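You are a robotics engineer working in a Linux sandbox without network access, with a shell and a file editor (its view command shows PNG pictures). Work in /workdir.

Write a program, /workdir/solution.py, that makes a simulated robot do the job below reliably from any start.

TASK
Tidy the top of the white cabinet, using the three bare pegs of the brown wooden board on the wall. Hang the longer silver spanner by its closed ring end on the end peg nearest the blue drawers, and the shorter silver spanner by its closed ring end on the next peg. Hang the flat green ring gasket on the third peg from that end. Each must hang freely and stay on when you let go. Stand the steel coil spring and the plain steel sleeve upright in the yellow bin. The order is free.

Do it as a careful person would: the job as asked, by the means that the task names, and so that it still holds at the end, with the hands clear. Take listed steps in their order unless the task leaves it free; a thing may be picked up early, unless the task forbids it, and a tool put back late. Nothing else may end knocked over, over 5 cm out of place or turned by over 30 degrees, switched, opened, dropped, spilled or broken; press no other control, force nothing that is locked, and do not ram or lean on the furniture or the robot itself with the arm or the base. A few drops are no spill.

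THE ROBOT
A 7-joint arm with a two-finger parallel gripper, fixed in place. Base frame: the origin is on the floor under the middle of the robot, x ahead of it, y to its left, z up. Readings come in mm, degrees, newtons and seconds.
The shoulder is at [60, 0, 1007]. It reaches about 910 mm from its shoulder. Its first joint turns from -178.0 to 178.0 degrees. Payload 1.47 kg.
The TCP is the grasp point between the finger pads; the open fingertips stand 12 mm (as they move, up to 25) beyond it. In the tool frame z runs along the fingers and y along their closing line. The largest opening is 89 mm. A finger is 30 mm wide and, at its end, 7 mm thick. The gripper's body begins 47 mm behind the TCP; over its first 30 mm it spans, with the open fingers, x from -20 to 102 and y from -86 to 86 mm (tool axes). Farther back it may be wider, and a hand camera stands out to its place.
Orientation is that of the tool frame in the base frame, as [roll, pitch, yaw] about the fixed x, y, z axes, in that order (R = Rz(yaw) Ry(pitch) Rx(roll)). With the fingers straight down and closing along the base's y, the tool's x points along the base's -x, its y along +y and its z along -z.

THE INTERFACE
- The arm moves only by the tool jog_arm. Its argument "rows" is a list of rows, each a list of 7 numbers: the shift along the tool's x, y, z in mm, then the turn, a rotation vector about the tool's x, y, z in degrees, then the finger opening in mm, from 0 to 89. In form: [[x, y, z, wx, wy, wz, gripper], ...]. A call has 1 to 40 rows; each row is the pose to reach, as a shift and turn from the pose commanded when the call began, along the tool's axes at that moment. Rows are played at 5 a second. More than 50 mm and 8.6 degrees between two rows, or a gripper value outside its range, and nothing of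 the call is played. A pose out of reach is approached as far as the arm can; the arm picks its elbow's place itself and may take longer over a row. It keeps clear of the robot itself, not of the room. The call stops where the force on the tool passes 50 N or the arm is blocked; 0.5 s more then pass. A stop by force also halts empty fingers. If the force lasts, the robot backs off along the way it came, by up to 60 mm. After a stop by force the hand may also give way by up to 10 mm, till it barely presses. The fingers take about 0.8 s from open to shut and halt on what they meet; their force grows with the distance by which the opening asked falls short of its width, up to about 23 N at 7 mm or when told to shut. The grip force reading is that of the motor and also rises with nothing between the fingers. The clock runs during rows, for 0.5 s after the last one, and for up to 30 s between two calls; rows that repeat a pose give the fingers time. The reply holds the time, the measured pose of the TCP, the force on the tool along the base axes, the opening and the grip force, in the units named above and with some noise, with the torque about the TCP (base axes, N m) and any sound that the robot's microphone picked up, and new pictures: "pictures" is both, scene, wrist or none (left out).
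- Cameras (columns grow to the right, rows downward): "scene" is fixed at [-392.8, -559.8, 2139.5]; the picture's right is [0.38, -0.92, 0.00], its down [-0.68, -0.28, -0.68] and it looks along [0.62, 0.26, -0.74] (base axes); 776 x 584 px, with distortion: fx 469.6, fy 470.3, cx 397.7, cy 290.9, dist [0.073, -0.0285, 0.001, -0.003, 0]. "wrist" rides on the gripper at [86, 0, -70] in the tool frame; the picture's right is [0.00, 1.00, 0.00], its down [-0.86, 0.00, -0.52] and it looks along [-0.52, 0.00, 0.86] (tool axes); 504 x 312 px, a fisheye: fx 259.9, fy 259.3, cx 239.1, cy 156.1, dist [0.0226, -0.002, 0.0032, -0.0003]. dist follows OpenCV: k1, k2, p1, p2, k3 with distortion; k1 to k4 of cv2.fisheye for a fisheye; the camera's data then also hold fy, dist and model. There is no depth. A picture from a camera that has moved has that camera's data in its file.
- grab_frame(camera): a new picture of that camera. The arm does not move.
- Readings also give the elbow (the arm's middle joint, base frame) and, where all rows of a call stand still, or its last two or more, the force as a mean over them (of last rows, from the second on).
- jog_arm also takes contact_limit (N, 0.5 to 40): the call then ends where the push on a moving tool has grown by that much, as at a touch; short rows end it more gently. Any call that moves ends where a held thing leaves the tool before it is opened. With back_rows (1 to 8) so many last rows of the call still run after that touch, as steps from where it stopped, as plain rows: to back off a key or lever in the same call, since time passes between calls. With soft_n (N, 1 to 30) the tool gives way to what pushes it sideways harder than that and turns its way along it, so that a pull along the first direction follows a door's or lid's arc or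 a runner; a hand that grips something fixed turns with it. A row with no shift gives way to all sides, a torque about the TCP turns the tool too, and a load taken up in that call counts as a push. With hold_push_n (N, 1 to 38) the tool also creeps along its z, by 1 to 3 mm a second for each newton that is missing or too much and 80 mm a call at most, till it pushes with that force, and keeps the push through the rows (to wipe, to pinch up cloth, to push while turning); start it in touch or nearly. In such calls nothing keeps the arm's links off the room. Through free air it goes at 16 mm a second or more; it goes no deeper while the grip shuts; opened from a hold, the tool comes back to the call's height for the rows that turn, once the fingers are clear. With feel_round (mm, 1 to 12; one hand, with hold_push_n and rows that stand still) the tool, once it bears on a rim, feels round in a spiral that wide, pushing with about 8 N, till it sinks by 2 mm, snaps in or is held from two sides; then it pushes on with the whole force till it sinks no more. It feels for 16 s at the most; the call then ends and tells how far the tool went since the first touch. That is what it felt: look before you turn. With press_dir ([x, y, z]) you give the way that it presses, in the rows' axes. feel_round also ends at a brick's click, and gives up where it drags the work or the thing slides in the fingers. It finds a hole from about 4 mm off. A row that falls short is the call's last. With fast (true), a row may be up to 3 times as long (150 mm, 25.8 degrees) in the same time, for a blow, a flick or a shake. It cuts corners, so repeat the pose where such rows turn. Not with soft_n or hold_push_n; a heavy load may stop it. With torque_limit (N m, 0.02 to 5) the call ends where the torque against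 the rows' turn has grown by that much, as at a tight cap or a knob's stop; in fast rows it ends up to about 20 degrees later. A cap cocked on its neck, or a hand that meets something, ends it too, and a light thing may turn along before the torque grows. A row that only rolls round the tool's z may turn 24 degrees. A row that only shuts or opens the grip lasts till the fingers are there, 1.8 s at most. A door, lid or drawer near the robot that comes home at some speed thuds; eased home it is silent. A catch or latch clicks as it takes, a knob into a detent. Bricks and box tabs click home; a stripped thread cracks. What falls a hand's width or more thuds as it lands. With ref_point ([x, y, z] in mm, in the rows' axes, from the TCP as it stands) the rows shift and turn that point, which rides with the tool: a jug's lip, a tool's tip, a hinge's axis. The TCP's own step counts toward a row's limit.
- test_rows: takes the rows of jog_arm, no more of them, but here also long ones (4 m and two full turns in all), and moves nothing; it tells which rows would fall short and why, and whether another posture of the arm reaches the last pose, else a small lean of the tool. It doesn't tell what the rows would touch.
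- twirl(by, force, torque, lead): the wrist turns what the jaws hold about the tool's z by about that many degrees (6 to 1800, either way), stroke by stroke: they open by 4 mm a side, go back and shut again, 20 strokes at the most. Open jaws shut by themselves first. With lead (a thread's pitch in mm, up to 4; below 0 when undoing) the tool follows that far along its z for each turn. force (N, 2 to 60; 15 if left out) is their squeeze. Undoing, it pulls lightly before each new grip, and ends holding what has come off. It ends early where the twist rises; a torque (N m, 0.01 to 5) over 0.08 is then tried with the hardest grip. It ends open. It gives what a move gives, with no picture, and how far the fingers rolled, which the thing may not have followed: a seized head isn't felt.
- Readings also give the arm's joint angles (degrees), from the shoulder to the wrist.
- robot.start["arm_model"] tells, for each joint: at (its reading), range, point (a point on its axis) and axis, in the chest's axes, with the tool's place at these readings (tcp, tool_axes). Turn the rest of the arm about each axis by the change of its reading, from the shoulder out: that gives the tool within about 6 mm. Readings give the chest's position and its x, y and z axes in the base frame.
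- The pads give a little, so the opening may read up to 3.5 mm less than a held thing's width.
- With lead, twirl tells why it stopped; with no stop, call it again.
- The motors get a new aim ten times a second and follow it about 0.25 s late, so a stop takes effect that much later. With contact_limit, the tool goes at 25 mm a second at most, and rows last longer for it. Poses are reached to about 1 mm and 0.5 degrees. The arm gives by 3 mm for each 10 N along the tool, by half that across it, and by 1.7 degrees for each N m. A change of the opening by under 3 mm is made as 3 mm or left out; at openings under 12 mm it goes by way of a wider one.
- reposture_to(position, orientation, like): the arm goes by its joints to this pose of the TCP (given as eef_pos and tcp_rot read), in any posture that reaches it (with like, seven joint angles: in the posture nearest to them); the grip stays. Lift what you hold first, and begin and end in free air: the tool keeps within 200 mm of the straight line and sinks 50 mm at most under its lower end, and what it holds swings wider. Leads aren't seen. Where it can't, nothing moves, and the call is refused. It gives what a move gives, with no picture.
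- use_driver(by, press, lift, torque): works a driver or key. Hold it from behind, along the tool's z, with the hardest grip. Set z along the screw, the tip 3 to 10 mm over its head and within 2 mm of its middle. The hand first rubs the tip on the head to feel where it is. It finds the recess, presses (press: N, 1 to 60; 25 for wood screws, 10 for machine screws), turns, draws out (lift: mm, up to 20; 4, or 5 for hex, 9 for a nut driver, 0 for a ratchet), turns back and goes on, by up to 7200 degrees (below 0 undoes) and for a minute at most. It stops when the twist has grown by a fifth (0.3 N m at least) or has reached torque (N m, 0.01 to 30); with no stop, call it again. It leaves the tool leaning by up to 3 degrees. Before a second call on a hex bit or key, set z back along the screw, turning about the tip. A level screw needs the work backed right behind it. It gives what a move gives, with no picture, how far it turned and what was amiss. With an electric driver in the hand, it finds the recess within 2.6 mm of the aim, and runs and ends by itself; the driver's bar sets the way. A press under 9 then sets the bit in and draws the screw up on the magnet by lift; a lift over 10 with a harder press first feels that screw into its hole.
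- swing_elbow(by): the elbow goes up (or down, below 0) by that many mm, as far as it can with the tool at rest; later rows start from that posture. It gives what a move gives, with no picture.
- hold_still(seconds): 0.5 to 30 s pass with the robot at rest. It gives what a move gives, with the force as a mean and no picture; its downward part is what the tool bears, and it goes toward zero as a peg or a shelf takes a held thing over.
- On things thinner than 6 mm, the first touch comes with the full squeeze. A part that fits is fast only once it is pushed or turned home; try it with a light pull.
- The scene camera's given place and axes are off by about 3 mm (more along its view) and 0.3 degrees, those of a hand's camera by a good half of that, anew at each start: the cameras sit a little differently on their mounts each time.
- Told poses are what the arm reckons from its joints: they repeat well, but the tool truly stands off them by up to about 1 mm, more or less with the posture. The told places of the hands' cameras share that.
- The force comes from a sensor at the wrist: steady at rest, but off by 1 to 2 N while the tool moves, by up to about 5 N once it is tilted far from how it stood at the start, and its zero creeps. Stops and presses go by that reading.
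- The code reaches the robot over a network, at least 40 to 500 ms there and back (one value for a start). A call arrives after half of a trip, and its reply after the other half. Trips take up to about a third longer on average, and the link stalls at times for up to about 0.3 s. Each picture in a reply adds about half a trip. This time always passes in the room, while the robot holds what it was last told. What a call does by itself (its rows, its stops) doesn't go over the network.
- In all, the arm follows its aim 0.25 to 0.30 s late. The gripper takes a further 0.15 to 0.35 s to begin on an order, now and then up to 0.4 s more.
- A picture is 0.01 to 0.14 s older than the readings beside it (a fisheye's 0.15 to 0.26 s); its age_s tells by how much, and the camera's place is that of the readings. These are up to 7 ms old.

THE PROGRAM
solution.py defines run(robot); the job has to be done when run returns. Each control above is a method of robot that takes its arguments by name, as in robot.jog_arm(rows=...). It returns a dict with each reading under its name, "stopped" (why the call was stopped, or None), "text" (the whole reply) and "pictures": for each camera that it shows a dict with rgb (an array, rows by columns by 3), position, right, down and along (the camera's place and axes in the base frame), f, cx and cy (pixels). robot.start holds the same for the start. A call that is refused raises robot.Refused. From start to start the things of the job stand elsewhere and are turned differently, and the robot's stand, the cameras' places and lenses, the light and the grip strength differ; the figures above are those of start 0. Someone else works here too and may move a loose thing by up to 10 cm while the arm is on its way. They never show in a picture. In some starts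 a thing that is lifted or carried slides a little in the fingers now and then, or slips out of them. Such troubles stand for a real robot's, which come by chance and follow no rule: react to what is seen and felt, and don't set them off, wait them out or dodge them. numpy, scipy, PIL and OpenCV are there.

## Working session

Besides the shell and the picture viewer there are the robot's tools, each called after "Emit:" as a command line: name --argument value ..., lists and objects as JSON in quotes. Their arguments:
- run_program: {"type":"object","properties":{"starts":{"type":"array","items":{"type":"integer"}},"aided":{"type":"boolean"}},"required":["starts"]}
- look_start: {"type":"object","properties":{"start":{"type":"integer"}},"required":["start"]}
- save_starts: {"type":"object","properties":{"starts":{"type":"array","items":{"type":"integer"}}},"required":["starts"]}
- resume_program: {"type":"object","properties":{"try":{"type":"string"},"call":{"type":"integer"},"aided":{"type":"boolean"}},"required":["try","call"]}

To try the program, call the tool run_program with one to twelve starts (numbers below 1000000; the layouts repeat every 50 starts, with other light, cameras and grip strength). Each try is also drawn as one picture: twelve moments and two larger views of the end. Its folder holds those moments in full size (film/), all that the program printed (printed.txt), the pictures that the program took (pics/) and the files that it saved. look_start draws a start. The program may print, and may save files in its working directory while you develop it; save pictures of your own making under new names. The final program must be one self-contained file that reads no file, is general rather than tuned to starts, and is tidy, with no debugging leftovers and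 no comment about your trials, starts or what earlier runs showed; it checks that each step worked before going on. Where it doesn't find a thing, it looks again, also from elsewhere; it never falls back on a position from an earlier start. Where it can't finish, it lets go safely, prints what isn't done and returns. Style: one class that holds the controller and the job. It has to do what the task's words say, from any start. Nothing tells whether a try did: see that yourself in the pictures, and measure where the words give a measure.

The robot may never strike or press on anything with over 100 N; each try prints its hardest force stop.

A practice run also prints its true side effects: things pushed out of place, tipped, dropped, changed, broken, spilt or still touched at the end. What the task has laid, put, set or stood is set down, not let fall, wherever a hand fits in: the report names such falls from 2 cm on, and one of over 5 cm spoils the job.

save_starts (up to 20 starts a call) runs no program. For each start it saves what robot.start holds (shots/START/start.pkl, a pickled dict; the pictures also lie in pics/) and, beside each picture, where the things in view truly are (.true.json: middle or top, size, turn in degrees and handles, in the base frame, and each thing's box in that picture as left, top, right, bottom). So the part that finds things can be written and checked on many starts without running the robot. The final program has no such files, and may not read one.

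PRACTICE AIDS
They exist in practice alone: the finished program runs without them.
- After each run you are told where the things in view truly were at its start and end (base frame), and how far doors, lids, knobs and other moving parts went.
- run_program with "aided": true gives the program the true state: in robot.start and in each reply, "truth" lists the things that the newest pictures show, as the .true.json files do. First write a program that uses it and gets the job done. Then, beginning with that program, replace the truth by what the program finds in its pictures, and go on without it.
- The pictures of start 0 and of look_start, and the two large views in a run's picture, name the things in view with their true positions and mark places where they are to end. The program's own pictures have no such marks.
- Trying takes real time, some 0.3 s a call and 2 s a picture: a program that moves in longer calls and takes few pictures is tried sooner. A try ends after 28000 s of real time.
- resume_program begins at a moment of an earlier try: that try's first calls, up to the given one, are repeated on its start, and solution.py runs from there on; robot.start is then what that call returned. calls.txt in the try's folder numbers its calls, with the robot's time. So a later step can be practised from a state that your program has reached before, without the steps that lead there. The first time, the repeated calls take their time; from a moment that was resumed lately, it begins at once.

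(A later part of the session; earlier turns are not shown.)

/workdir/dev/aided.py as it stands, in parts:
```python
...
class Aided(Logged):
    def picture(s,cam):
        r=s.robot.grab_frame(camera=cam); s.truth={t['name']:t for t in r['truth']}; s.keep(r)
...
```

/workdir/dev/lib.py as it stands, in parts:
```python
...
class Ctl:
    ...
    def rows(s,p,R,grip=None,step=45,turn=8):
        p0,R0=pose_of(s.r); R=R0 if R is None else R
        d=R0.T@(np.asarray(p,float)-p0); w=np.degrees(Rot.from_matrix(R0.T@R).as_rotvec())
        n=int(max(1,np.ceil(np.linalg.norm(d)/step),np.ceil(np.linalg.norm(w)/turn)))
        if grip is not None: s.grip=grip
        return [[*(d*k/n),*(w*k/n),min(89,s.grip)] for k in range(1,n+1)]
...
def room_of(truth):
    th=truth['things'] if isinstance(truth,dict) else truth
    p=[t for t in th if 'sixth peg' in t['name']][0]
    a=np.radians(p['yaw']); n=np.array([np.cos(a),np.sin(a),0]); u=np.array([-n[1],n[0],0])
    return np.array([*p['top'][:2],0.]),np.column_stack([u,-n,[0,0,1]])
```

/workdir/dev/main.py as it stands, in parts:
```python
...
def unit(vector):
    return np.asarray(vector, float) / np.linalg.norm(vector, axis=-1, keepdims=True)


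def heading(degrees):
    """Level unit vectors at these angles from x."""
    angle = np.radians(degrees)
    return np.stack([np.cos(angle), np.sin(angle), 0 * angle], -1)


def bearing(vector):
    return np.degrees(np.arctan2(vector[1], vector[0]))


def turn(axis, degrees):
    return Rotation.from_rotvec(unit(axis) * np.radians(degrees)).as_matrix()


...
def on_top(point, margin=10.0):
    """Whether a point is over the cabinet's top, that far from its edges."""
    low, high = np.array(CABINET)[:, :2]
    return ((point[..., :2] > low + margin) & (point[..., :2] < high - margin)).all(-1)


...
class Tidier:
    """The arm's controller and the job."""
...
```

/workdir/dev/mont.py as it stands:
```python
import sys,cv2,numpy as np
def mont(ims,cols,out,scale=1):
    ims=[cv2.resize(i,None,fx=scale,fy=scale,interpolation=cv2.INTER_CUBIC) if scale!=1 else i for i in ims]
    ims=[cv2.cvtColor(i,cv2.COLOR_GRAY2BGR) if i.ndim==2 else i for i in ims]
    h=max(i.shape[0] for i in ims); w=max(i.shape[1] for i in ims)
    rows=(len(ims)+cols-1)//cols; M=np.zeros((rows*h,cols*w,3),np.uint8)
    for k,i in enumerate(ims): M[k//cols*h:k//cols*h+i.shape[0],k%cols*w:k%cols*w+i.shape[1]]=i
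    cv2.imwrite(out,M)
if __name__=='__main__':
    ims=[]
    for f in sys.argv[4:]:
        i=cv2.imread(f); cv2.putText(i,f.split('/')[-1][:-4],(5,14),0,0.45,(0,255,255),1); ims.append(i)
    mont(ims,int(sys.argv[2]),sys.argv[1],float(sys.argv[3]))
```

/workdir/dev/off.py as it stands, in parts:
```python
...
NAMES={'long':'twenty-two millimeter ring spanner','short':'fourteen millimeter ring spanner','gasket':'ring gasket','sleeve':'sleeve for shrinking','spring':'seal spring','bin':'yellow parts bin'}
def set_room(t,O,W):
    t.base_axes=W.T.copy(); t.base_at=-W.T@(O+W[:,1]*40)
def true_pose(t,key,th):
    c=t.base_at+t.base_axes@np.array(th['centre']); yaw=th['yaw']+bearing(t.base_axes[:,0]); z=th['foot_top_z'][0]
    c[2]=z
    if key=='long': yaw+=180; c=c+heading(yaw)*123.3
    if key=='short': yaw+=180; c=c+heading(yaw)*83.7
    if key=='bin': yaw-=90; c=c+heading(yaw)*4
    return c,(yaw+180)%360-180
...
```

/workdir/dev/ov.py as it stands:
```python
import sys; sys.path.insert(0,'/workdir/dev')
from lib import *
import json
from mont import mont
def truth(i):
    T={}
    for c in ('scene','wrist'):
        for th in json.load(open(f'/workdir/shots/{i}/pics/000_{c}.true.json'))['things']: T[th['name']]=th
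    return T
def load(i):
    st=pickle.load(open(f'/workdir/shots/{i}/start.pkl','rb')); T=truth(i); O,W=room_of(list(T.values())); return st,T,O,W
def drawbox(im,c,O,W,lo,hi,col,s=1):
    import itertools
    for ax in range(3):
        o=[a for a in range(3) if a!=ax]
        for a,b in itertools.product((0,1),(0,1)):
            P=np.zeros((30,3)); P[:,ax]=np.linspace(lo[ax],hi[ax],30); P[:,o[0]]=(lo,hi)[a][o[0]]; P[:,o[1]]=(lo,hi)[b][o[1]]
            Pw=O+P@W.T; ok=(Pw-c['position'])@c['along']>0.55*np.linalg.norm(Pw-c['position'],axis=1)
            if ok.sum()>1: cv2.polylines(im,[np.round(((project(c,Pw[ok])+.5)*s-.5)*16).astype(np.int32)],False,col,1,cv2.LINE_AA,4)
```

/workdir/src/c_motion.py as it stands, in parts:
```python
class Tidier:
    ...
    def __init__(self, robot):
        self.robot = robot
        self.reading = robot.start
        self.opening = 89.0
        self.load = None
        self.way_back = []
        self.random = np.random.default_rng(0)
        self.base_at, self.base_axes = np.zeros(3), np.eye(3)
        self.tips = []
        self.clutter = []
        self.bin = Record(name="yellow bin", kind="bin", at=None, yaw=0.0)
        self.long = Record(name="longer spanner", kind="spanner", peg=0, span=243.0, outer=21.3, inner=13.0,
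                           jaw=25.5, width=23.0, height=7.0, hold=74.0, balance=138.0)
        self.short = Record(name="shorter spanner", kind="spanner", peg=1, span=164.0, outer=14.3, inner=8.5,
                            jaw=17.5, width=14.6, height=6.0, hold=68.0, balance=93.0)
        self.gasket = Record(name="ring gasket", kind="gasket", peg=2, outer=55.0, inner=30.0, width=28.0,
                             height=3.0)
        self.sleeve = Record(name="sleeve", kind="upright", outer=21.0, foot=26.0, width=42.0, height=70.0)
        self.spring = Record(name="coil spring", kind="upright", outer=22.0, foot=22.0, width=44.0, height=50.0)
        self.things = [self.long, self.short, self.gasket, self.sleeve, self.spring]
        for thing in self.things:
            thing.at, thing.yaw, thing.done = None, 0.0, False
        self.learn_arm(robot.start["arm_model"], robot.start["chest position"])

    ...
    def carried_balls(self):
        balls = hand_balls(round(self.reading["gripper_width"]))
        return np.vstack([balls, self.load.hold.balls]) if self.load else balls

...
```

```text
truly, at the end (base frame, mm): twenty-two millimeter ring spanner middle [523.0, -99.0, 903.0], turned 6.0 degrees; seal ring board sixth peg top [525.0, 544.0, 1404.0], turned -90.0 degrees; fourteen millimeter ring spanner middle [484.0, -176.0, 903.0], turned -4.0 degrees; seal ring board fifth peg top [395.0, 544.0, 1404.0], turned -90.0 degrees; ring gasket middle [459.0, -321.0, 901.0], turned 100.0 degrees; seal ring board fourth peg top [265.0, 544.0, 1404.0], turned -90.0 degrees; seal spring middle [760.0, -276.0, 925.0], turned 51.0 degrees; yellow parts bin middle [639.0, -507.0, 935.0], turned -3.0 degrees; sleeve for shrinking middle [741.0, -40.0, 935.0], turned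 174.0 degrees; o-ring drawer bank number thirty-one drawer middle [733.0, 38.0, 1251.0], slid to 0.0 (shut 0.0, open 158.0); o-ring drawer bank number thirty-two drawer middle [733.0, -117.0, 1251.0], slid to 0.0 (shut 0.0, open 158.0); o-ring drawer bank number twenty-five drawer middle [733.0, 38.0, 1346.0], slid to 0.0 (shut 0.0, open 158.0); o-ring drawer bank number thirty-three drawer middle [733.0, -272.0, 1251.0], slid to 0.0 (shut 0.0, open 158.0); o-ring drawer bank number twenty-six drawer middle [733.0, -117.0, 1346.0], slid to 0.0 (shut 0.0, open 158.0); carbon seal ring middle [394.0, -158.0, 769.0], turned 170.0 degrees; o-ring drawer bank number twenty-seven drawer middle [733.0, -272.0, 1346.0], slid to 0.0 (shut 0.0, open 158.0)
truly, parts that move: o-ring drawer bank number thirty-one drawer slides from 0 (shut) to 158 (open) mm: 0 at the start, 0 to 0 on the way, 0 at the end; o-ring drawer bank number twenty-five drawer slides from 0 (shut) to 158 (open) mm: 0 at the start, 0 to 0 on the way, 0 at the end; o-ring drawer bank number thirty-two drawer slides from 0 (shut) to 158 (open) mm: 0 at the start, 0 to 0 on the way, 0 at the end; o-ring drawer bank number twenty-six drawer slides from 0 (shut) to 158 (open) mm: 0 at the start, 0 to 0 on the way, 0 at the end; o-ring drawer bank number nineteen drawer slides from 0 (shut) to 158 (open) mm: 0 at the start, 0 to 0 on the way, 0 at the end; o-ring drawer bank number twenty drawer slides from 0 (shut) to 158 (open) mm: 0 at the start, 0 to 0 on the way, 0 at the end; o-ring drawer bank number thirteen drawer slides from 0 (shut) to 158 (open) mm: 0 at the start, 0 to 0 on the way, 0 at the end; o-ring drawer bank number thirty-three drawer slides from 0 (shut) to 158 (open) mm: 0 at the start, 0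 to 0 on the way, 0 at the end

start 64: the program ran to its end; ended at 31 s after 25 calls; force stops 0; side effects: none; picture: runs/014_start64/film.png
truly, at the start (base frame, mm): twenty-two millimeter ring spanner middle [289.0, -409.0, 903.0], turned -45.0 degrees; seal ring board sixth peg top [685.0, 13.0, 1404.0], turned -135.0 degrees; fourteen millimeter ring spanner middle [175.0, -498.0, 903.0], turned -136.0 degrees; seal ring board fifth peg top [593.0, 105.0, 1404.0], turned -135.0 degrees; ring gasket middle [25.0, -496.0, 901.0], turned 48.0 degrees; seal ring board fourth peg top [501.0, 197.0, 1404.0], turned -135.0 degrees; seal spring middle [140.0, -850.0, 925.0], turned 119.0 degrees; yellow parts bin middle [321.0, -717.0, 935.0], turned -142.0 degrees; sleeve for shrinking middle [474.0, -643.0, 935.0], turned 113.0 degrees; o-ring middle [410.0, 290.0, 1379.0], turned 135.0 degrees; o-ring middle [422.0, 301.0, 1379.0], turned 135.0 degrees; o-ring middle [318.0, 382.0, 1379.0], turned 135.0 degrees; o-ring middle [330.0, 393.0, 1379.0], turned 135.0 degrees
truly, at the end (base frame, mm): twenty-two millimeter ring spanner middle [289.0, -409.0, 903.0], turned -45.0 degrees; seal ring board sixth peg top [685.0, 13.0, 1404.0], turned -135.0 degrees; fourteen millimeter ring spanner middle [175.0, -498.0, 903.0], turned -136.0 degrees; seal ring board fifth peg top [593.0, 105.0, 1404.0], turned -135.0 degrees; ring gasket middle [25.0, -496.0, 901.0], turned 48.0 degrees; seal ring board fourth peg top [501.0, 197.0, 1404.0], turned -135.0 degrees; seal spring middle [140.0, -850.0, 925.0], turned 119.0 degrees; yellow parts bin middle [321.0, -717.0, 935.0], turned -142.0 degrees; sleeve for shrinking middle [474.0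, -643.0, 935.0], turned 113.0 degrees; o-ring drawer bank number thirty-two drawer middle [364.0, -601.0, 1251.0], slid to 0.0 (shut 0.0, open 158.0); o-ring drawer bank number thirty-one drawer middle [474.0, -492.0, 1251.0], slid to 0.0 (shut 0.0, open 158.0); o-ring drawer bank number thirty-three drawer middle [255.0, -711.0, 1251.0], slid to 0.0 (shut 0.0, open 158.0); o-ring drawer bank number twenty-six drawer middle [364.0, -601.0, 1346.0], slid to 0.0 (shut 0.0, open 158.0); o-ring drawer bank number twenty-five drawer middle [474.0, -492.0, 1346.0], slid to 0.0 (shut 0.0, open 158.0); o-ring drawer bank number twenty-seven drawer middle [255.0, -711.0, 1346.0], slid to 0.0 (shut 0.0, open 158.0); o-ring drawer bank number twenty drawer middle [364.0, -601.0, 1441.0], slid to 0.0 (shut 0.0, open 158.0)
truly, parts that move: o-ring drawer bank number nineteen drawer slides from 0 (shut) to 158 (open) mm: 0 at the start, 0 to 0 on the way, 0 at the end; o-ring drawer bank number thirty-one drawer slides from 0 (shut) to 158 (open) mm: 0 at the start, 0 to 0 on the way, 0 at the end; o-ring drawer bank number twenty-five drawer slides from 0 (shut) to 158 (open) mm: 0 at the start, 0 to 0 on the way, 0 at the end; o-ring drawer bank number thirty-two drawer slides from 0 (shut) to 158 (open) mm: 0 at the start, 0 to 0 on the way, 0 at the end; o-ring drawer bank number thirty-three drawer slides from 0 (shut) to 158 (open) mm: 0 at the start, 0 to 0 on the way, 0 at the end; o-ring drawer bank number twenty-six drawer slides from 0 (shut) to 158 (open) mm: 0 at the start, 0 to 0 on the way, 0 at the end; o-ring drawer bank number twenty-seven drawer slides from 0 (shut) to 158 (open) mm: 0 at the start, 0 to 0 on the way, 0 at the end; o-ring drawer bank number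 twenty drawer slides from 0 (shut) to 158 (open) mm: 0 at the start, 0 to 0 on the way, 0 at the end

start 65: the program ran to its end; ended at 25 s after 21 calls; force stops 0; side effects: none; picture: runs/014_start65/film.png
truly, at the start (base frame, mm): twenty-two millimeter ring spanner middle [316.0, -452.0, 903.0], turned -45.0 degrees; seal ring board sixth peg top [721.0, -22.0, 1404.0], turned -135.0 degrees; fourteen millimeter ring spanner middle [194.0, -538.0, 903.0], turned 52.0 degrees; seal ring board fifth peg top [629.0, 70.0, 1404.0], turned -135.0 degrees; ring gasket middle [81.0, -528.0, 901.0], turned -135.0 degrees; seal ring board fourth peg top [537.0, 162.0, 1404.0], turned -135.0 degrees; seal spring middle [243.0, -634.0, 925.0], turned 133.0 degrees; yellow parts bin middle [35.0, -778.0, 935.0], turned 67.0 degrees; sleeve for shrinking middle [378.0, -629.0, 935.0], turned 100.0 degrees; o-ring middle [446.0, 255.0, 1379.0], turned 135.0 degrees; o-ring middle [457.0, 266.0, 1379.0], turned 135.0 degrees; o-ring middle [354.0, 347.0, 1379.0], turned 135.0 degrees; o-ring middle [365.0, 358.0, 1379.0], turned 135.0 degrees
truly, at the end (base frame, mm): twenty-two millimeter ring spanner middle [316.0, -452.0, 903.0], turned -45.0 degrees; seal ring board sixth peg top [721.0, -22.0, 1404.0], turned -135.0 degrees; fourteen millimeter ring spanner middle [194.0, -538.0, 903.0], turned 52.0 degrees; seal ring board fifth peg top [629.0, 70.0, 1404.0], turned -135.0 degrees; ring gasket middle [81.0, -528.0, 901.0], turned -135.0 degrees; seal ring board fourth peg top [537.0, 162.0, 1404.0], turned -135.0 degrees; seal spring middle [243.0, -634.0, 925.0], turned 133.0 degrees; yellow parts bin middle [35.0, -778.0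, 935.0], turned 67.0 degrees; sleeve for shrinking middle [378.0, -629.0, 935.0], turned 100.0 degrees; o-ring drawer bank number thirty-two drawer middle [400.0, -637.0, 1251.0], slid to 0.0 (shut 0.0, open 158.0); o-ring drawer bank number thirty-three drawer middle [290.0, -746.0, 1251.0], slid to 0.0 (shut 0.0, open 158.0); o-ring drawer bank number thirty-one drawer middle [509.0, -527.0, 1251.0], slid to 0.0 (shut 0.0, open 158.0); o-ring drawer bank number twenty-six drawer middle [400.0, -637.0, 1346.0], slid to 0.0 (shut 0.0, open 158.0); seal parts cabinet carbon rings drawer middle [84.0, -650.0, 794.0], slid to 0.0 (shut 0.0, open 396.0); carbon seal ring middle [131.0, -426.0, 769.0], turned 125.0 degrees; o-ring drawer bank number twenty-seven drawer middle [290.0, -746.0, 1346.0], slid to 0.0 (shut 0.0, open 158.0)
truly, parts that move: o-ring drawer bank number nineteen drawer slides from 0 (shut) to 158 (open) mm: 0 at the start, 0 to 0 on the way, 0 at the end; o-ring drawer bank number twenty-five drawer slides from 0 (shut) to 158 (open) mm: 0 at the start, 0 to 0 on the way, 0 at the end; o-ring drawer bank number thirty-one drawer slides from 0 (shut) to 158 (open) mm: 0 at the start, 0 to 0 on the way, 0 at the end; o-ring drawer bank number thirteen drawer slides from 0 (shut) to 158 (open) mm: 0 at the start, 0 to 0 on the way, 0 at the end; o-ring drawer bank number twenty-six drawer slides from 0 (shut) to 158 (open) mm: 0 at the start, 0 to 0 on the way, 0 at the end; o-ring drawer bank number seven drawer slides from 0 (shut) to 158 (open) mm: 0 at the start, 0 to 0 on the way, 0 at the end; o-ring drawer bank number thirty-two drawer slides from 0 (shut) to 158 (open) mm: 0 at the start, 0 to 0 on the way, 0 at the end; o-ring drawer bank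 number thirty-three drawer slides from 0 (shut) to 158 (open) mm: 0 at the start, 0 to 0 on the way, 0 at the end
```

```bash
cd /workdir && cat runs/014_start*/printed.txt | head; cat > dev/data.py <<'EOF'
import sys,glob,pickle; sys.path.insert(0,'/workdir/dev')
from off import *
from lib import room_of
from mont import mont
def runs(*nums): return [d for n in nums for d in sorted(glob.glob(f'/workdir/runs/{n:03d}_start*'),key=lambda d:int(d.split('start')[1]))]
def load(d):
    log=pickle.load(open(d+'/log.pkl','rb')); t=Tidier(Record(start=log[0][1])); set_room(t,*room_of(log[0][1]['truth'])); return t,log
def truths(t,r): return {k:true_pose(t,k,x) for k,n in NAMES.items() for x in r.get('truth',[]) if x['name']==n}
EOF
python - <<'EOF'
import sys; sys.path.insert(0,'dev')
from data import *
ims=[]
for d in runs(14):
    t,log=load(d); seen={}
    for tag,r,st in log:
        for x in r.get('truth',[]):
            c=t.base_at+t.base_axes@np.array(x.get('centre',x.get('top')))
            if x['name'] not in NAMES.values() and on_top(c,-20) and 880<c[2]<1100: seen[x['name']]=(c,x['size'],round(x['yaw']+bearing(t.base_axes[:,0])))
    print(d[-2:],seen)
    P=[r['pictures']['wrist']['rgb'][...,::-1].copy() for tag,r,st in log[1:] if 'wrist' in r.get('pictures',{})]
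    ims+=[cv2.resize(P[k],None,fx=.66,fy=.66,interpolation=cv2.INTER_AREA) for k in (0,2,4,6,-2,-1)]
mont(ims[:48],6,'/tmp/m.png')
EOF
```

```text
51 {'stubby screwdriver': (array([ -133., -1184.,   916.]), [95.0, 36.0, 33.0], -90)}
52 {'stubby screwdriver': (array([  -82., -1184.,   916.]), [95.0, 36.0, 33.0], -90)}Traceback (most recent call last):
  File "<stdin>", line 9, in <module>
KeyError: 'size'
```

View /tmp/m.png

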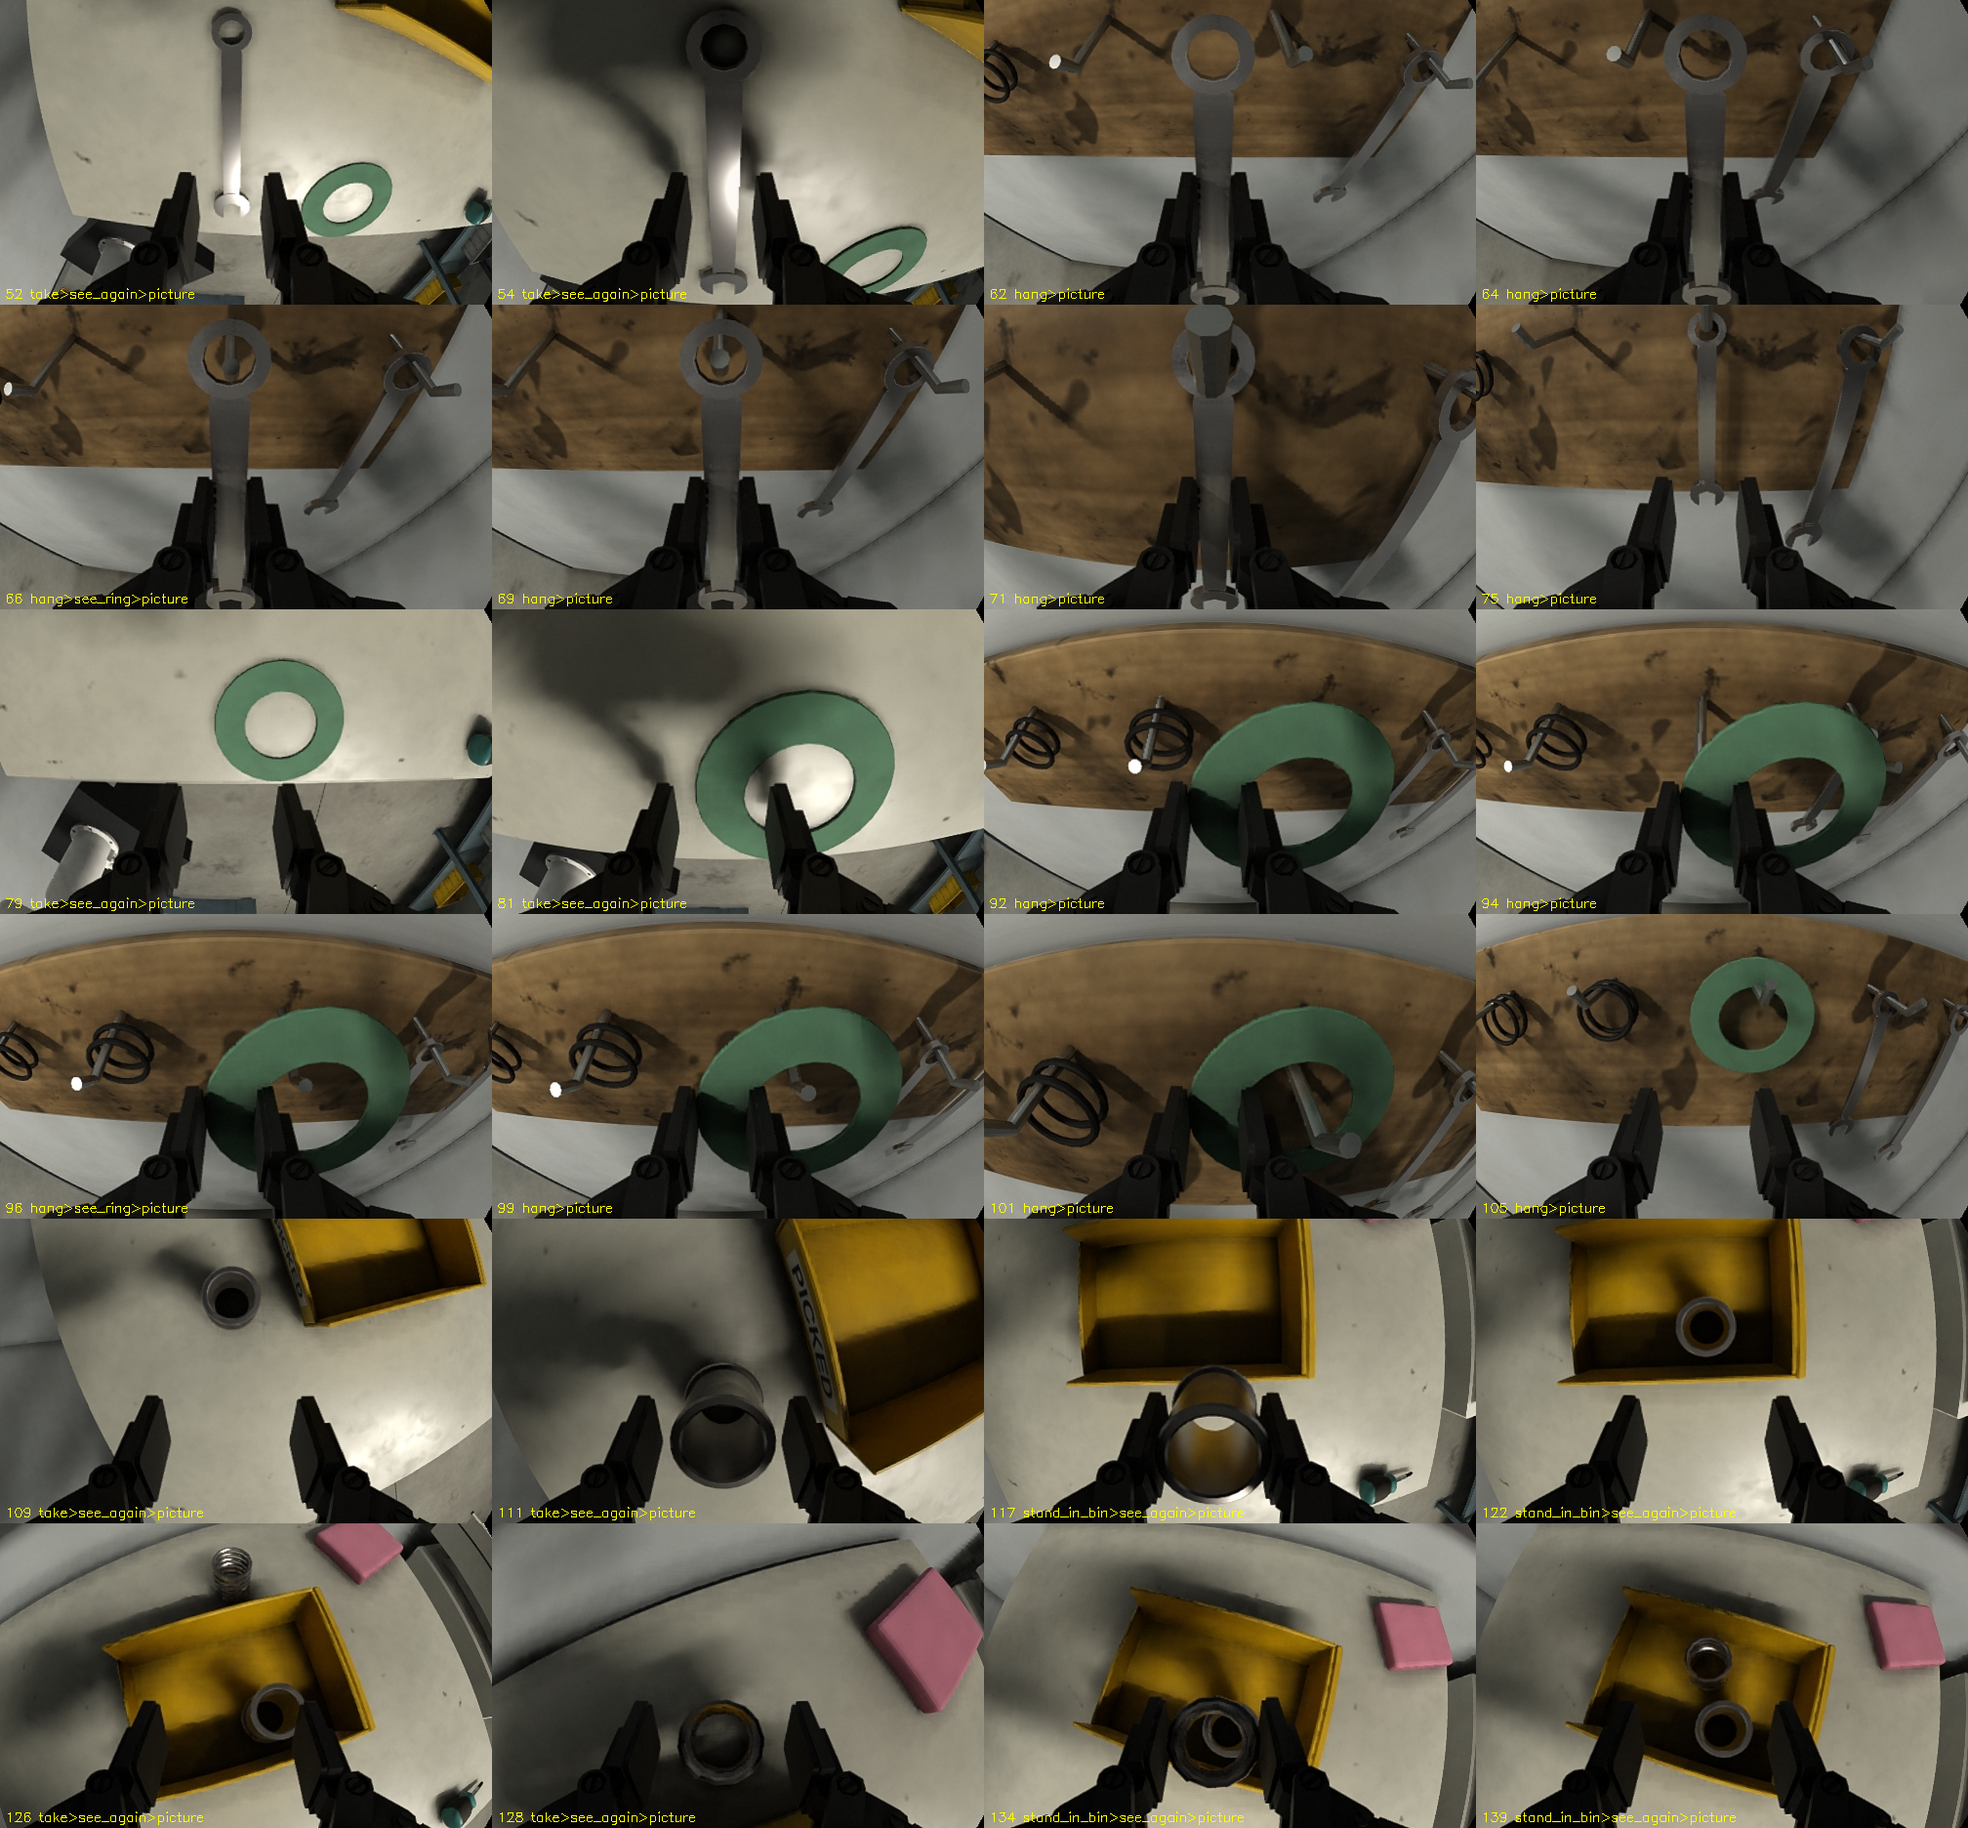

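```bash
cd /workdir && python - <<'EOF'
import sys; sys.path.insert(0,'dev')
from data import *
ims=[]
for d in runs(14):
    t,log=load(d); seen={}
    for tag,r,st in log:
        for x in r.get('truth',[]):
            c=t.base_at+t.base_axes@np.array(x.get('centre',x.get('top')))
            if x['name'] not in NAMES.values() and on_top(c,-20) and 880<c[2]<1100: seen[x['name'][:14]]=(c.round().tolist(),x.get('size'))
    print(d[-2:],seen)
    P=[r['pictures']['wrist']['rgb'][...,::-1].copy() for tag,r,st in log[1:] if 'wrist' in r.get('pictures',{})]
    ims+=[cv2.resize(P[k],None,fx=.66,fy=.66,interpolation=cv2.INTER_AREA) for k in (0,2,4,6,-2,-1)]
mont(ims[:48],6,'/tmp/m2.png')
EOF
```

```text
51 {'stubby screwdr': ([-133.0, -1184.0, 916.0], [95.0, 36.0, 33.0])}
52 {'stubby screwdr': ([-82.0, -1184.0, 916.0], [95.0, 36.0, 33.0])}
55 {'stubby screwdr': ([-135.0, -1184.0, 916.0], [95.0, 36.0, 33.0]), 'packing foam': ([255.0, -1204.0, 913.0], None)}
56 {'stubby screwdr': ([-105.0, -1159.0, 916.0], [95.0, 36.0, 33.0]), 'packing foam': ([255.0, -1204.0, 913.0], None)}
57 {'stubby screwdr': ([-122.0, -1185.0, 916.0], [95.0, 36.0, 33.0]), 'packing foam': ([255.0, -1204.0, 913.0], None)}
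59 {'stubby screwdr': ([-105.0, -1154.0, 916.0], [95.0, 36.0, 33.0])}
60 {'stubby screwdr': ([-105.0, -1152.0, 916.0], [95.0, 36.0, 33.0])}
61 {'stubby screwdr': ([-105.0, -1171.0, 916.0], [95.0, 36.0, 33.0])}
62 {'stubby screwdr': ([-81.0, -1184.0, 916.0], [95.0, 36.0, 33.0])}
63 {'stubby screwdr': ([-105.0, -1151.0, 916.0], [95.0, 36.0, 33.0])}
64 {'stubby screwdr': ([-105.0, -1148.0, 916.0], [95.0, 36.0, 33.0]), 'packing foam': ([255.0, -1204.0, 913.0], None)}
65 {'stubby screwdr': ([-105.0, -1161.0, 916.0], [95.0, 36.0, 33.0])}
```

View /tmp/m2.png

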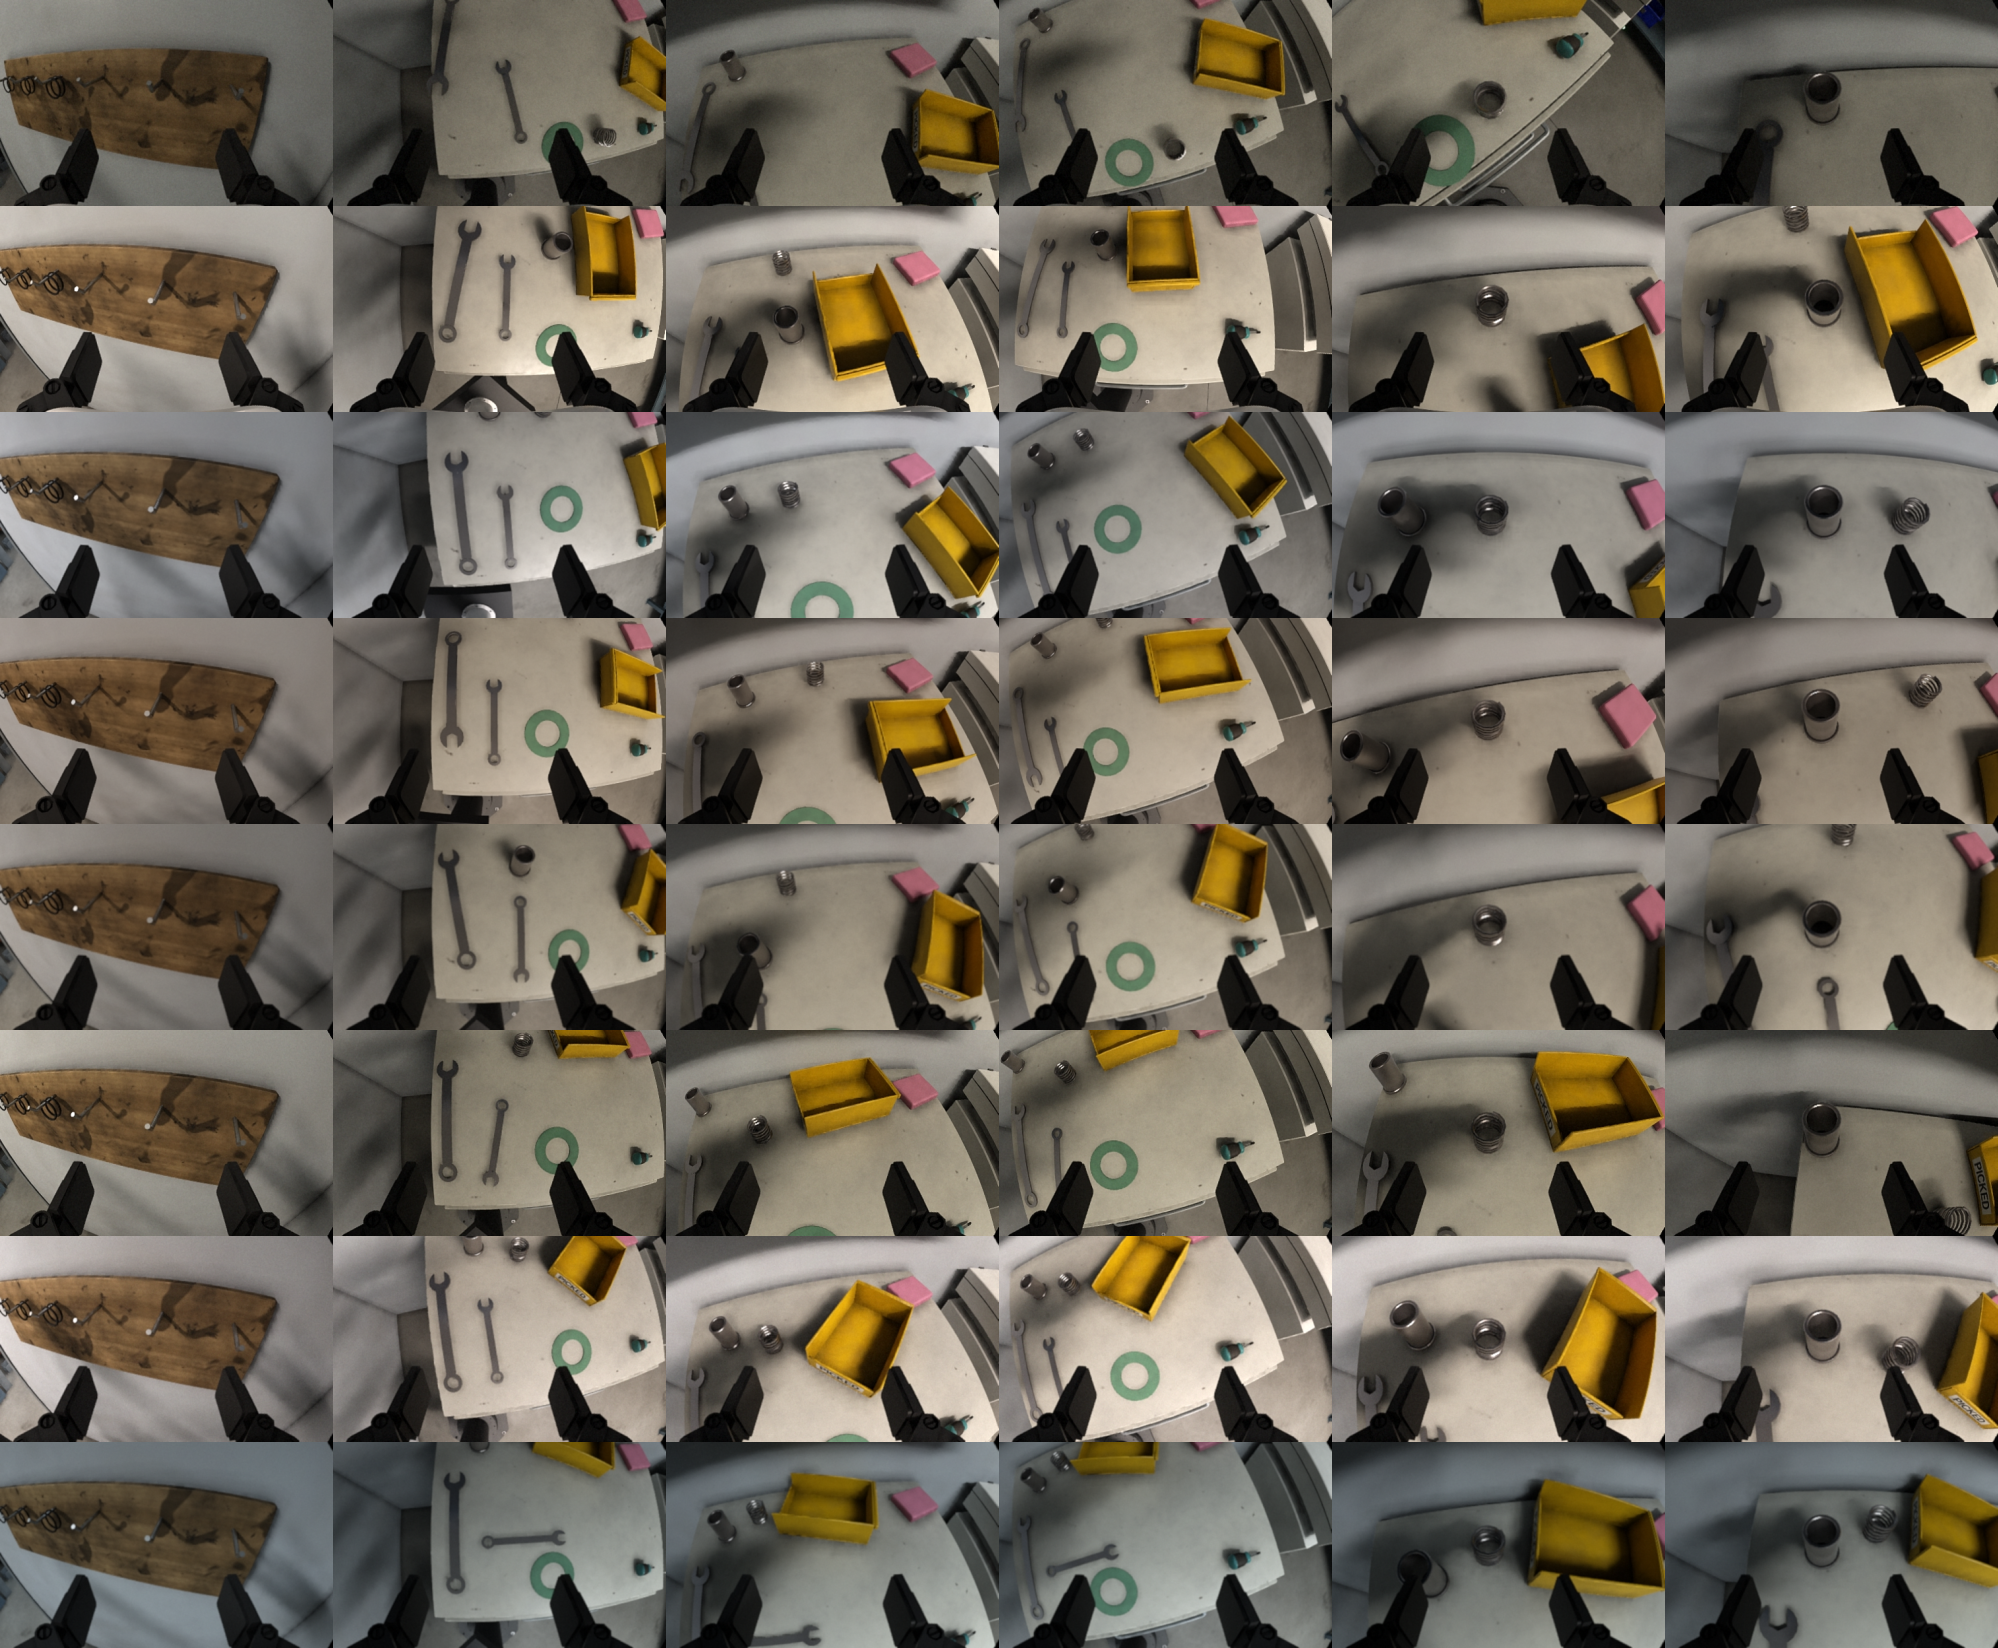

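```bash
cd /workdir && cat > src/b_vision.py <<'EOF'


# An outline is a list of parts (look, samples). A sample is a point on an edge, the edge's way, and two
# normals: the edge shows where the first faces the camera and the second does not. A null normal sets no terms.
# A look weighs the logarithms of red, green and blue. Under "plain" any edge counts; under the others,
# the colour has to be on the edge's left.
LOOKS = {"plain": ((1 / 3, 1 / 3, 1 / 3), (0.5, 0, -0.5)), "warm": ((1, 0, -1),), "cold": ((-1, 0, 1),),
         "green": ((-1, 1, 0),)}


def line(start, end, count, front=0.0, back=0.0):
    samples = np.zeros((count, 4, 3))
    samples[:, 0] = np.linspace(start, end, 2 * count + 1)[1::2]
    samples[:, 1], samples[:, 2], samples[:, 3] = unit(np.subtract(end, start)), front, back
    return samples


def arc(middle, radius, count, start=0, end=360, near_side=False):
    outward = heading(np.linspace(start, end, 2 * count + 1)[1::2])
    return np.stack([middle + radius * outward, np.cross(UP, outward) * np.sign(end - start),
                     outward * near_side, 0 * outward], 1)


def solid(side, across, spacing):
    """The rim of a convex solid: one side's corners, clockwise as seen from outside it, and the way across."""
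    side, samples = np.array(side, float), []
    ways = unit(np.roll(side, -1, 0) - side)
    normals, inward = unit(np.cross(ways, across)), unit(across)
    for corner, following, normal, before in zip(side, np.roll(side, -1, 0), normals, np.roll(normals, 1, 0)):
        for start, end, one, other in ((corner, following, normal, -inward), (corner + across, corner, normal, before),
                                       (following + across, corner + across, normal, inward)):
            count = int(np.linalg.norm(end - start) / spacing) + 1
            samples += [line(start, end, count, one, other), line(end, start, count, other, one)]
    return np.vstack(samples)


def box(corners, spacing):
    (left, front, low), (right, back, high) = corners
    return solid([(left, front, low), (left, front, high), (right, front, high), (right, front, low)],
                 Y * (back - front), spacing)


def outline_of(thing):
    """The edges by which a thing is known, in its own frame."""
    if thing.kind == "bin":
        back, front = -BIN.length, BIN.length
        side = [(x, -BIN.width, z) for x, z in ((back, 0), (back, BIN.height), (front, BIN.height), (front, 0))]
        return [("warm", solid(side, 2 * BIN.width * Y, 25))]
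    top = UP * (thing.height - 1)
    if thing.kind == "gasket":
        return [("green", np.vstack([arc(top, thing.outer, 36), arc(top, thing.inner, 20, 360, 0)]))]
    if thing.kind == "spanner":
        jaw = top - X * thing.span
        edges = [arc(top, thing.outer, 18, -140, 140), arc(top, thing.inner, 18)]
        for side in (-1, 1):
            beside = Y * side * thing.width / 2
            edges += [line(top - X * thing.outer + beside, jaw + X * thing.jaw + beside, 14),
                      arc(jaw, thing.jaw, 6, side * 35, side * 125)]
        return [("plain", np.vstack(edges))]
    edges = [arc(top, thing.outer, 24), arc(top, thing.inner, 18), arc(UP * 2, thing.foot, 24, near_side=True)]
    edges += [line(Y * side * thing.outer + UP * 8, Y * side * thing.outer + top, 8, -X) for side in (-1, 1)]
    return [("plain", np.vstack(edges))]


def pixels(view, points):
    """The columns and rows at which points, given in a camera's own axes, show in its picture."""
    x, y, z = np.moveaxis(points, -1, 0)
    k = [float(value) for value in view.dist]
    if view.model == "fisheye":
        off = np.hypot(x, y) + 1e-3
        angle = np.arctan2(off, z)
        square = np.minimum(angle * angle, 2)
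        scale = angle * (1 + square * (k[0] + square * (k[1] + square * (k[2] + square * k[3])))) / off
        x, y = x * scale, y * scale
    else:
        x, y = x / np.maximum(z, 1), y / np.maximum(z, 1)
        square = np.minimum(x * x + y * y, 2)
        scale = 1 + square * (k[0] + square * (k[1] + square * k[4])) + 2 * (k[2] * y + k[3] * x)
        x, y = x * scale + k[3] * square, y * scale + k[2] * square
    return view.cx + view.f * x, view.cy + view.fy * y


def edge_table(view, look, spread):
    """For 16 ways, how clear an edge running that way is within the spread of each pixel, from 0 to 255."""
    if (look, spread) in view.tables:
        return view.tables[look, spread]
    if spread:
        disc = cv2.getStructuringElement(cv2.MORPH_ELLIPSE, (2 * spread + 1,) * 2)
        table = [cv2.dilate(layer, disc) for layer in edge_table(view, look, 0)]
    else:
        layers = [view.logs @ np.float32(weights) for weights in LOOKS[look]]
        slopes = np.array([[cv2.Scharr(layer, -1, *way, scale=1 / 32) for way in ((1, 0), (0, 1))] for layer in layers])
        steep = np.sqrt((slopes ** 2).sum((0, 1))) + 1e-6
        clear = 255 * steep / (cv2.dilate(steep, np.ones((5, 5))) + 0.025)
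        table = []
        for x, y, _ in heading(np.arange(16) * 22.5).tolist():
            across = (slopes[:, 0] * y - slopes[:, 1] * x) / steep
            table.append(clear * ((across if look == "plain" else np.maximum(across, 0)) ** 2).sum(0) ** 2)
    view.tables[look, spread] = np.array(table, np.uint8)
    return view.tables[look, spread]


def turns_about(axis, degrees):
    return Rotation.from_rotvec(np.radians(degrees)[:, None] * axis).as_matrix()
EOF
cat > src/d_see.py <<'EOF'

    # ---------------------------------------------------------------- matching outlines to pictures

    def view(self, picture):
        """A picture made ready for matching, with the hand and the load as they were in it."""
        logs = np.log(cv2.GaussianBlur(picture["rgb"].astype(np.float32), (0, 0), 0.6) + 12)
        view = Record(**picture, logs=logs, tables={})
        view.axes = np.column_stack([view.right, view.down, view.along])
        view.depth = np.zeros(logs.shape[:2], np.float32)
        view.depth[2:-2, 2:-2] = np.inf
        at, frame = self.pose
        balls = self.carried_balls()
        return self.hidden(view, np.column_stack([at + balls[:, :3] @ frame.T, balls[:, 3]]))

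    def camera(self, view):
        """A view's place and axes in the room."""
        return self.base_at + self.base_axes @ view.position, self.base_axes @ view.axes

    def hidden(self, view, balls):
        """The view with whatever is behind these balls counted as unseen."""
        eye, axes = self.camera(view)
        local, depth = (balls[:, :3] - eye) @ axes, np.full_like(view.depth, np.inf)
        distances, (columns, rows) = np.linalg.norm(local, axis=1), pixels(view, local)
        for ball in np.argsort(-distances):
            distance, radius = distances[ball], balls[ball, 3]
            if local[ball, 2] > 0.3 * distance > 0.6 * radius:
                cv2.circle(depth, (round(columns[ball]), round(rows[ball])), round(view.f * radius / distance + 2),
                           distance - radius, -1)
        return Record(**{**vars(view), "depth": np.minimum(depth, view.depth)})

    def agreement(self, views, outline, at, axes, slack):
        """How well the pictures bear an outline out at each pose, from 0 to 1, if it may be off by the slack (mm).

        Without axes, the outline is turned to face each camera.
        """
        found, weight = np.zeros(len(at)), np.full(len(at), 0.12 * sum(len(samples) for _, samples in outline))
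        for view, (look, samples) in product(views, outline):
            eye, camera = self.camera(view)
            offset = at - eye
            turned = turns_about(UP, bearing(offset.T)) if axes is None else axes
            to_camera, place = np.float32(turned.transpose(0, 2, 1) @ camera), np.float32(offset @ camera)[:, None]
            point, way, front, back = np.float32(samples).transpose(1, 0, 2)
            local = point @ to_camera + place
            column, row = pixels(view, local)
            right, down = np.subtract(pixels(view, local + way @ to_camera), (column, row))
            height, width = view.depth.shape
            cell = np.clip(row + 0.5, 0, height - 1).astype(int) * width + np.clip(column + 0.5, 0, width - 1).astype(int)
            distance = np.sqrt(np.einsum("nsi,nsi->ns", local, local))
            seen, sight = distance < view.depth.ravel()[cell], (to_camera @ place.transpose(0, 2, 1))[..., 0]
            seen &= (sight @ front.T + (point * front).sum(1) <= 0) & (sight @ back.T + (point * back).sum(1) >= 0)
            if not seen.any():
                continue
            spread = slack * view.f / np.median(distance[seen][::7])
            table = edge_table(view, look, max(s for s in (0, 1, 2, 3, 4, 6, 9, 13, 19) if s <= spread + 0.3))
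            length = seen * np.minimum(np.hypot(right, down), 1)
            direction = np.round(np.arctan2(down, right) * (8 / np.pi)).astype(int) % 16
            found += (length * table.ravel()[direction * height * width + cell]).sum(1) / 255
            weight += length.sum(1)
        return found / weight

    def fit(self, views, outline, place, start, reach, step, beam=40):
        """The values, within reach of the start, that place an outline best, and how well it fits there.

        place turns rows of values into poses. The search narrows from a grid with the given steps, each of
        which should move the outline by about as many mm as the first.
        """
        step = np.array(step, float)
        spans = [np.arange(-count, count + 1) for count in np.round(np.divide(reach, step))]
        grid, around = np.array(list(product(*spans))), np.array(list(product((-1, 0, 1), repeat=len(step))))
        while True:
            values = start + grid * step
            scores = np.concatenate([self.agreement(views, outline, *place(part), 0.6 * step[0])
                                     for part in np.array_split(values, len(values) // 2000 + 1)])
            best = np.argsort(-scores)[:beam]
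            if step[0] < 0.3:
                return values[best[0]], scores[best[0]]
            grid = np.unique((2 * grid[best, None] + around).reshape(-1, len(step)), axis=0)
            step, beam = step / 2, max(beam // 2, 6)
EOF
python - <<'EOF'
import re
p='/workdir/src/c_motion.py'; s=open(p).read()
s=s.replace('kind="upright", outer=21.0, foot=26.0,','kind="upright", outer=21.0, inner=15.5, foot=26.0,').replace('kind="upright", outer=22.0, foot=22.0,','kind="upright", outer=22.0, inner=16.5, foot=22.0,')
open(p,'w').write(s)
EOF
cat >> dev/data.py <<'EOF'
def getview(t,entry,cam='wrist',load=None):
    t.reading=entry[1]; t.load=load; return t.view(entry[1]['pictures'][cam])
def draw(t,view,outline,at,axes,s=2,im=None,col=(0,0,255),gain=1):
    if im is None:
        im=cv2.resize(np.clip(view.rgb[...,::-1]*float(gain),0,255).astype(np.uint8),None,fx=s,fy=s,interpolation=cv2.INTER_CUBIC)
        m=cv2.resize((view.depth<1e5).astype(np.uint8),None,fx=s,fy=s,interpolation=cv2.INTER_NEAREST)
        cv2.drawContours(im,cv2.findContours(m,cv2.RETR_LIST,cv2.CHAIN_APPROX_SIMPLE)[0],-1,(255,128,0),1)
    eye,cam=t.camera(view)
    if axes is None: axes=turn(UP,bearing(at-eye)+1e-6)
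    for look,sm in outline:
        P=at+sm[:,0]@axes.T; ok=(((P-eye)*(sm[:,2]@axes.T)).sum(1)<=0)&(((P-eye)*(sm[:,3]@axes.T)).sum(1)>=0)
        u,v=pixels(view,(P[ok]-eye)@cam)
        for a,b in zip(u,v):
            if abs(a)<2000 and abs(b)<2000: cv2.circle(im,(int(((a+.5)*s-.5)*16),int(((b+.5)*s-.5)*16)),16,col,-1,cv2.LINE_AA,4)
    return im
EOF
python - <<'EOF'
import sys; sys.path.insert(0,'/workdir/dev')
from data import *
t,log=load(runs(14)[6]); T={}
for e in log: T.update(truths(t,e[1]))
ims=[]
W=[e for e in log[1:] if 'wrist' in e[1].get('pictures',{})]
for e in (W[0],W[2],W[4],W[-1]):
    v=getview(t,e); im=None
    for k,(at,yaw) in T.items():
        th=getattr(t,k); im=draw(t,v,outline_of(th),at,None if th.kind=='upright' else turn(UP,yaw),im=im)
    draw(t,v,[('warm',box(BOARD,20)),('p',box(CABINET,20))],np.zeros(3),np.eye(3),im=im,col=(0,255,0))
    ims.append(im)
mont(ims,2,'/tmp/m.png')
EOF
```

```text
(no output)
```

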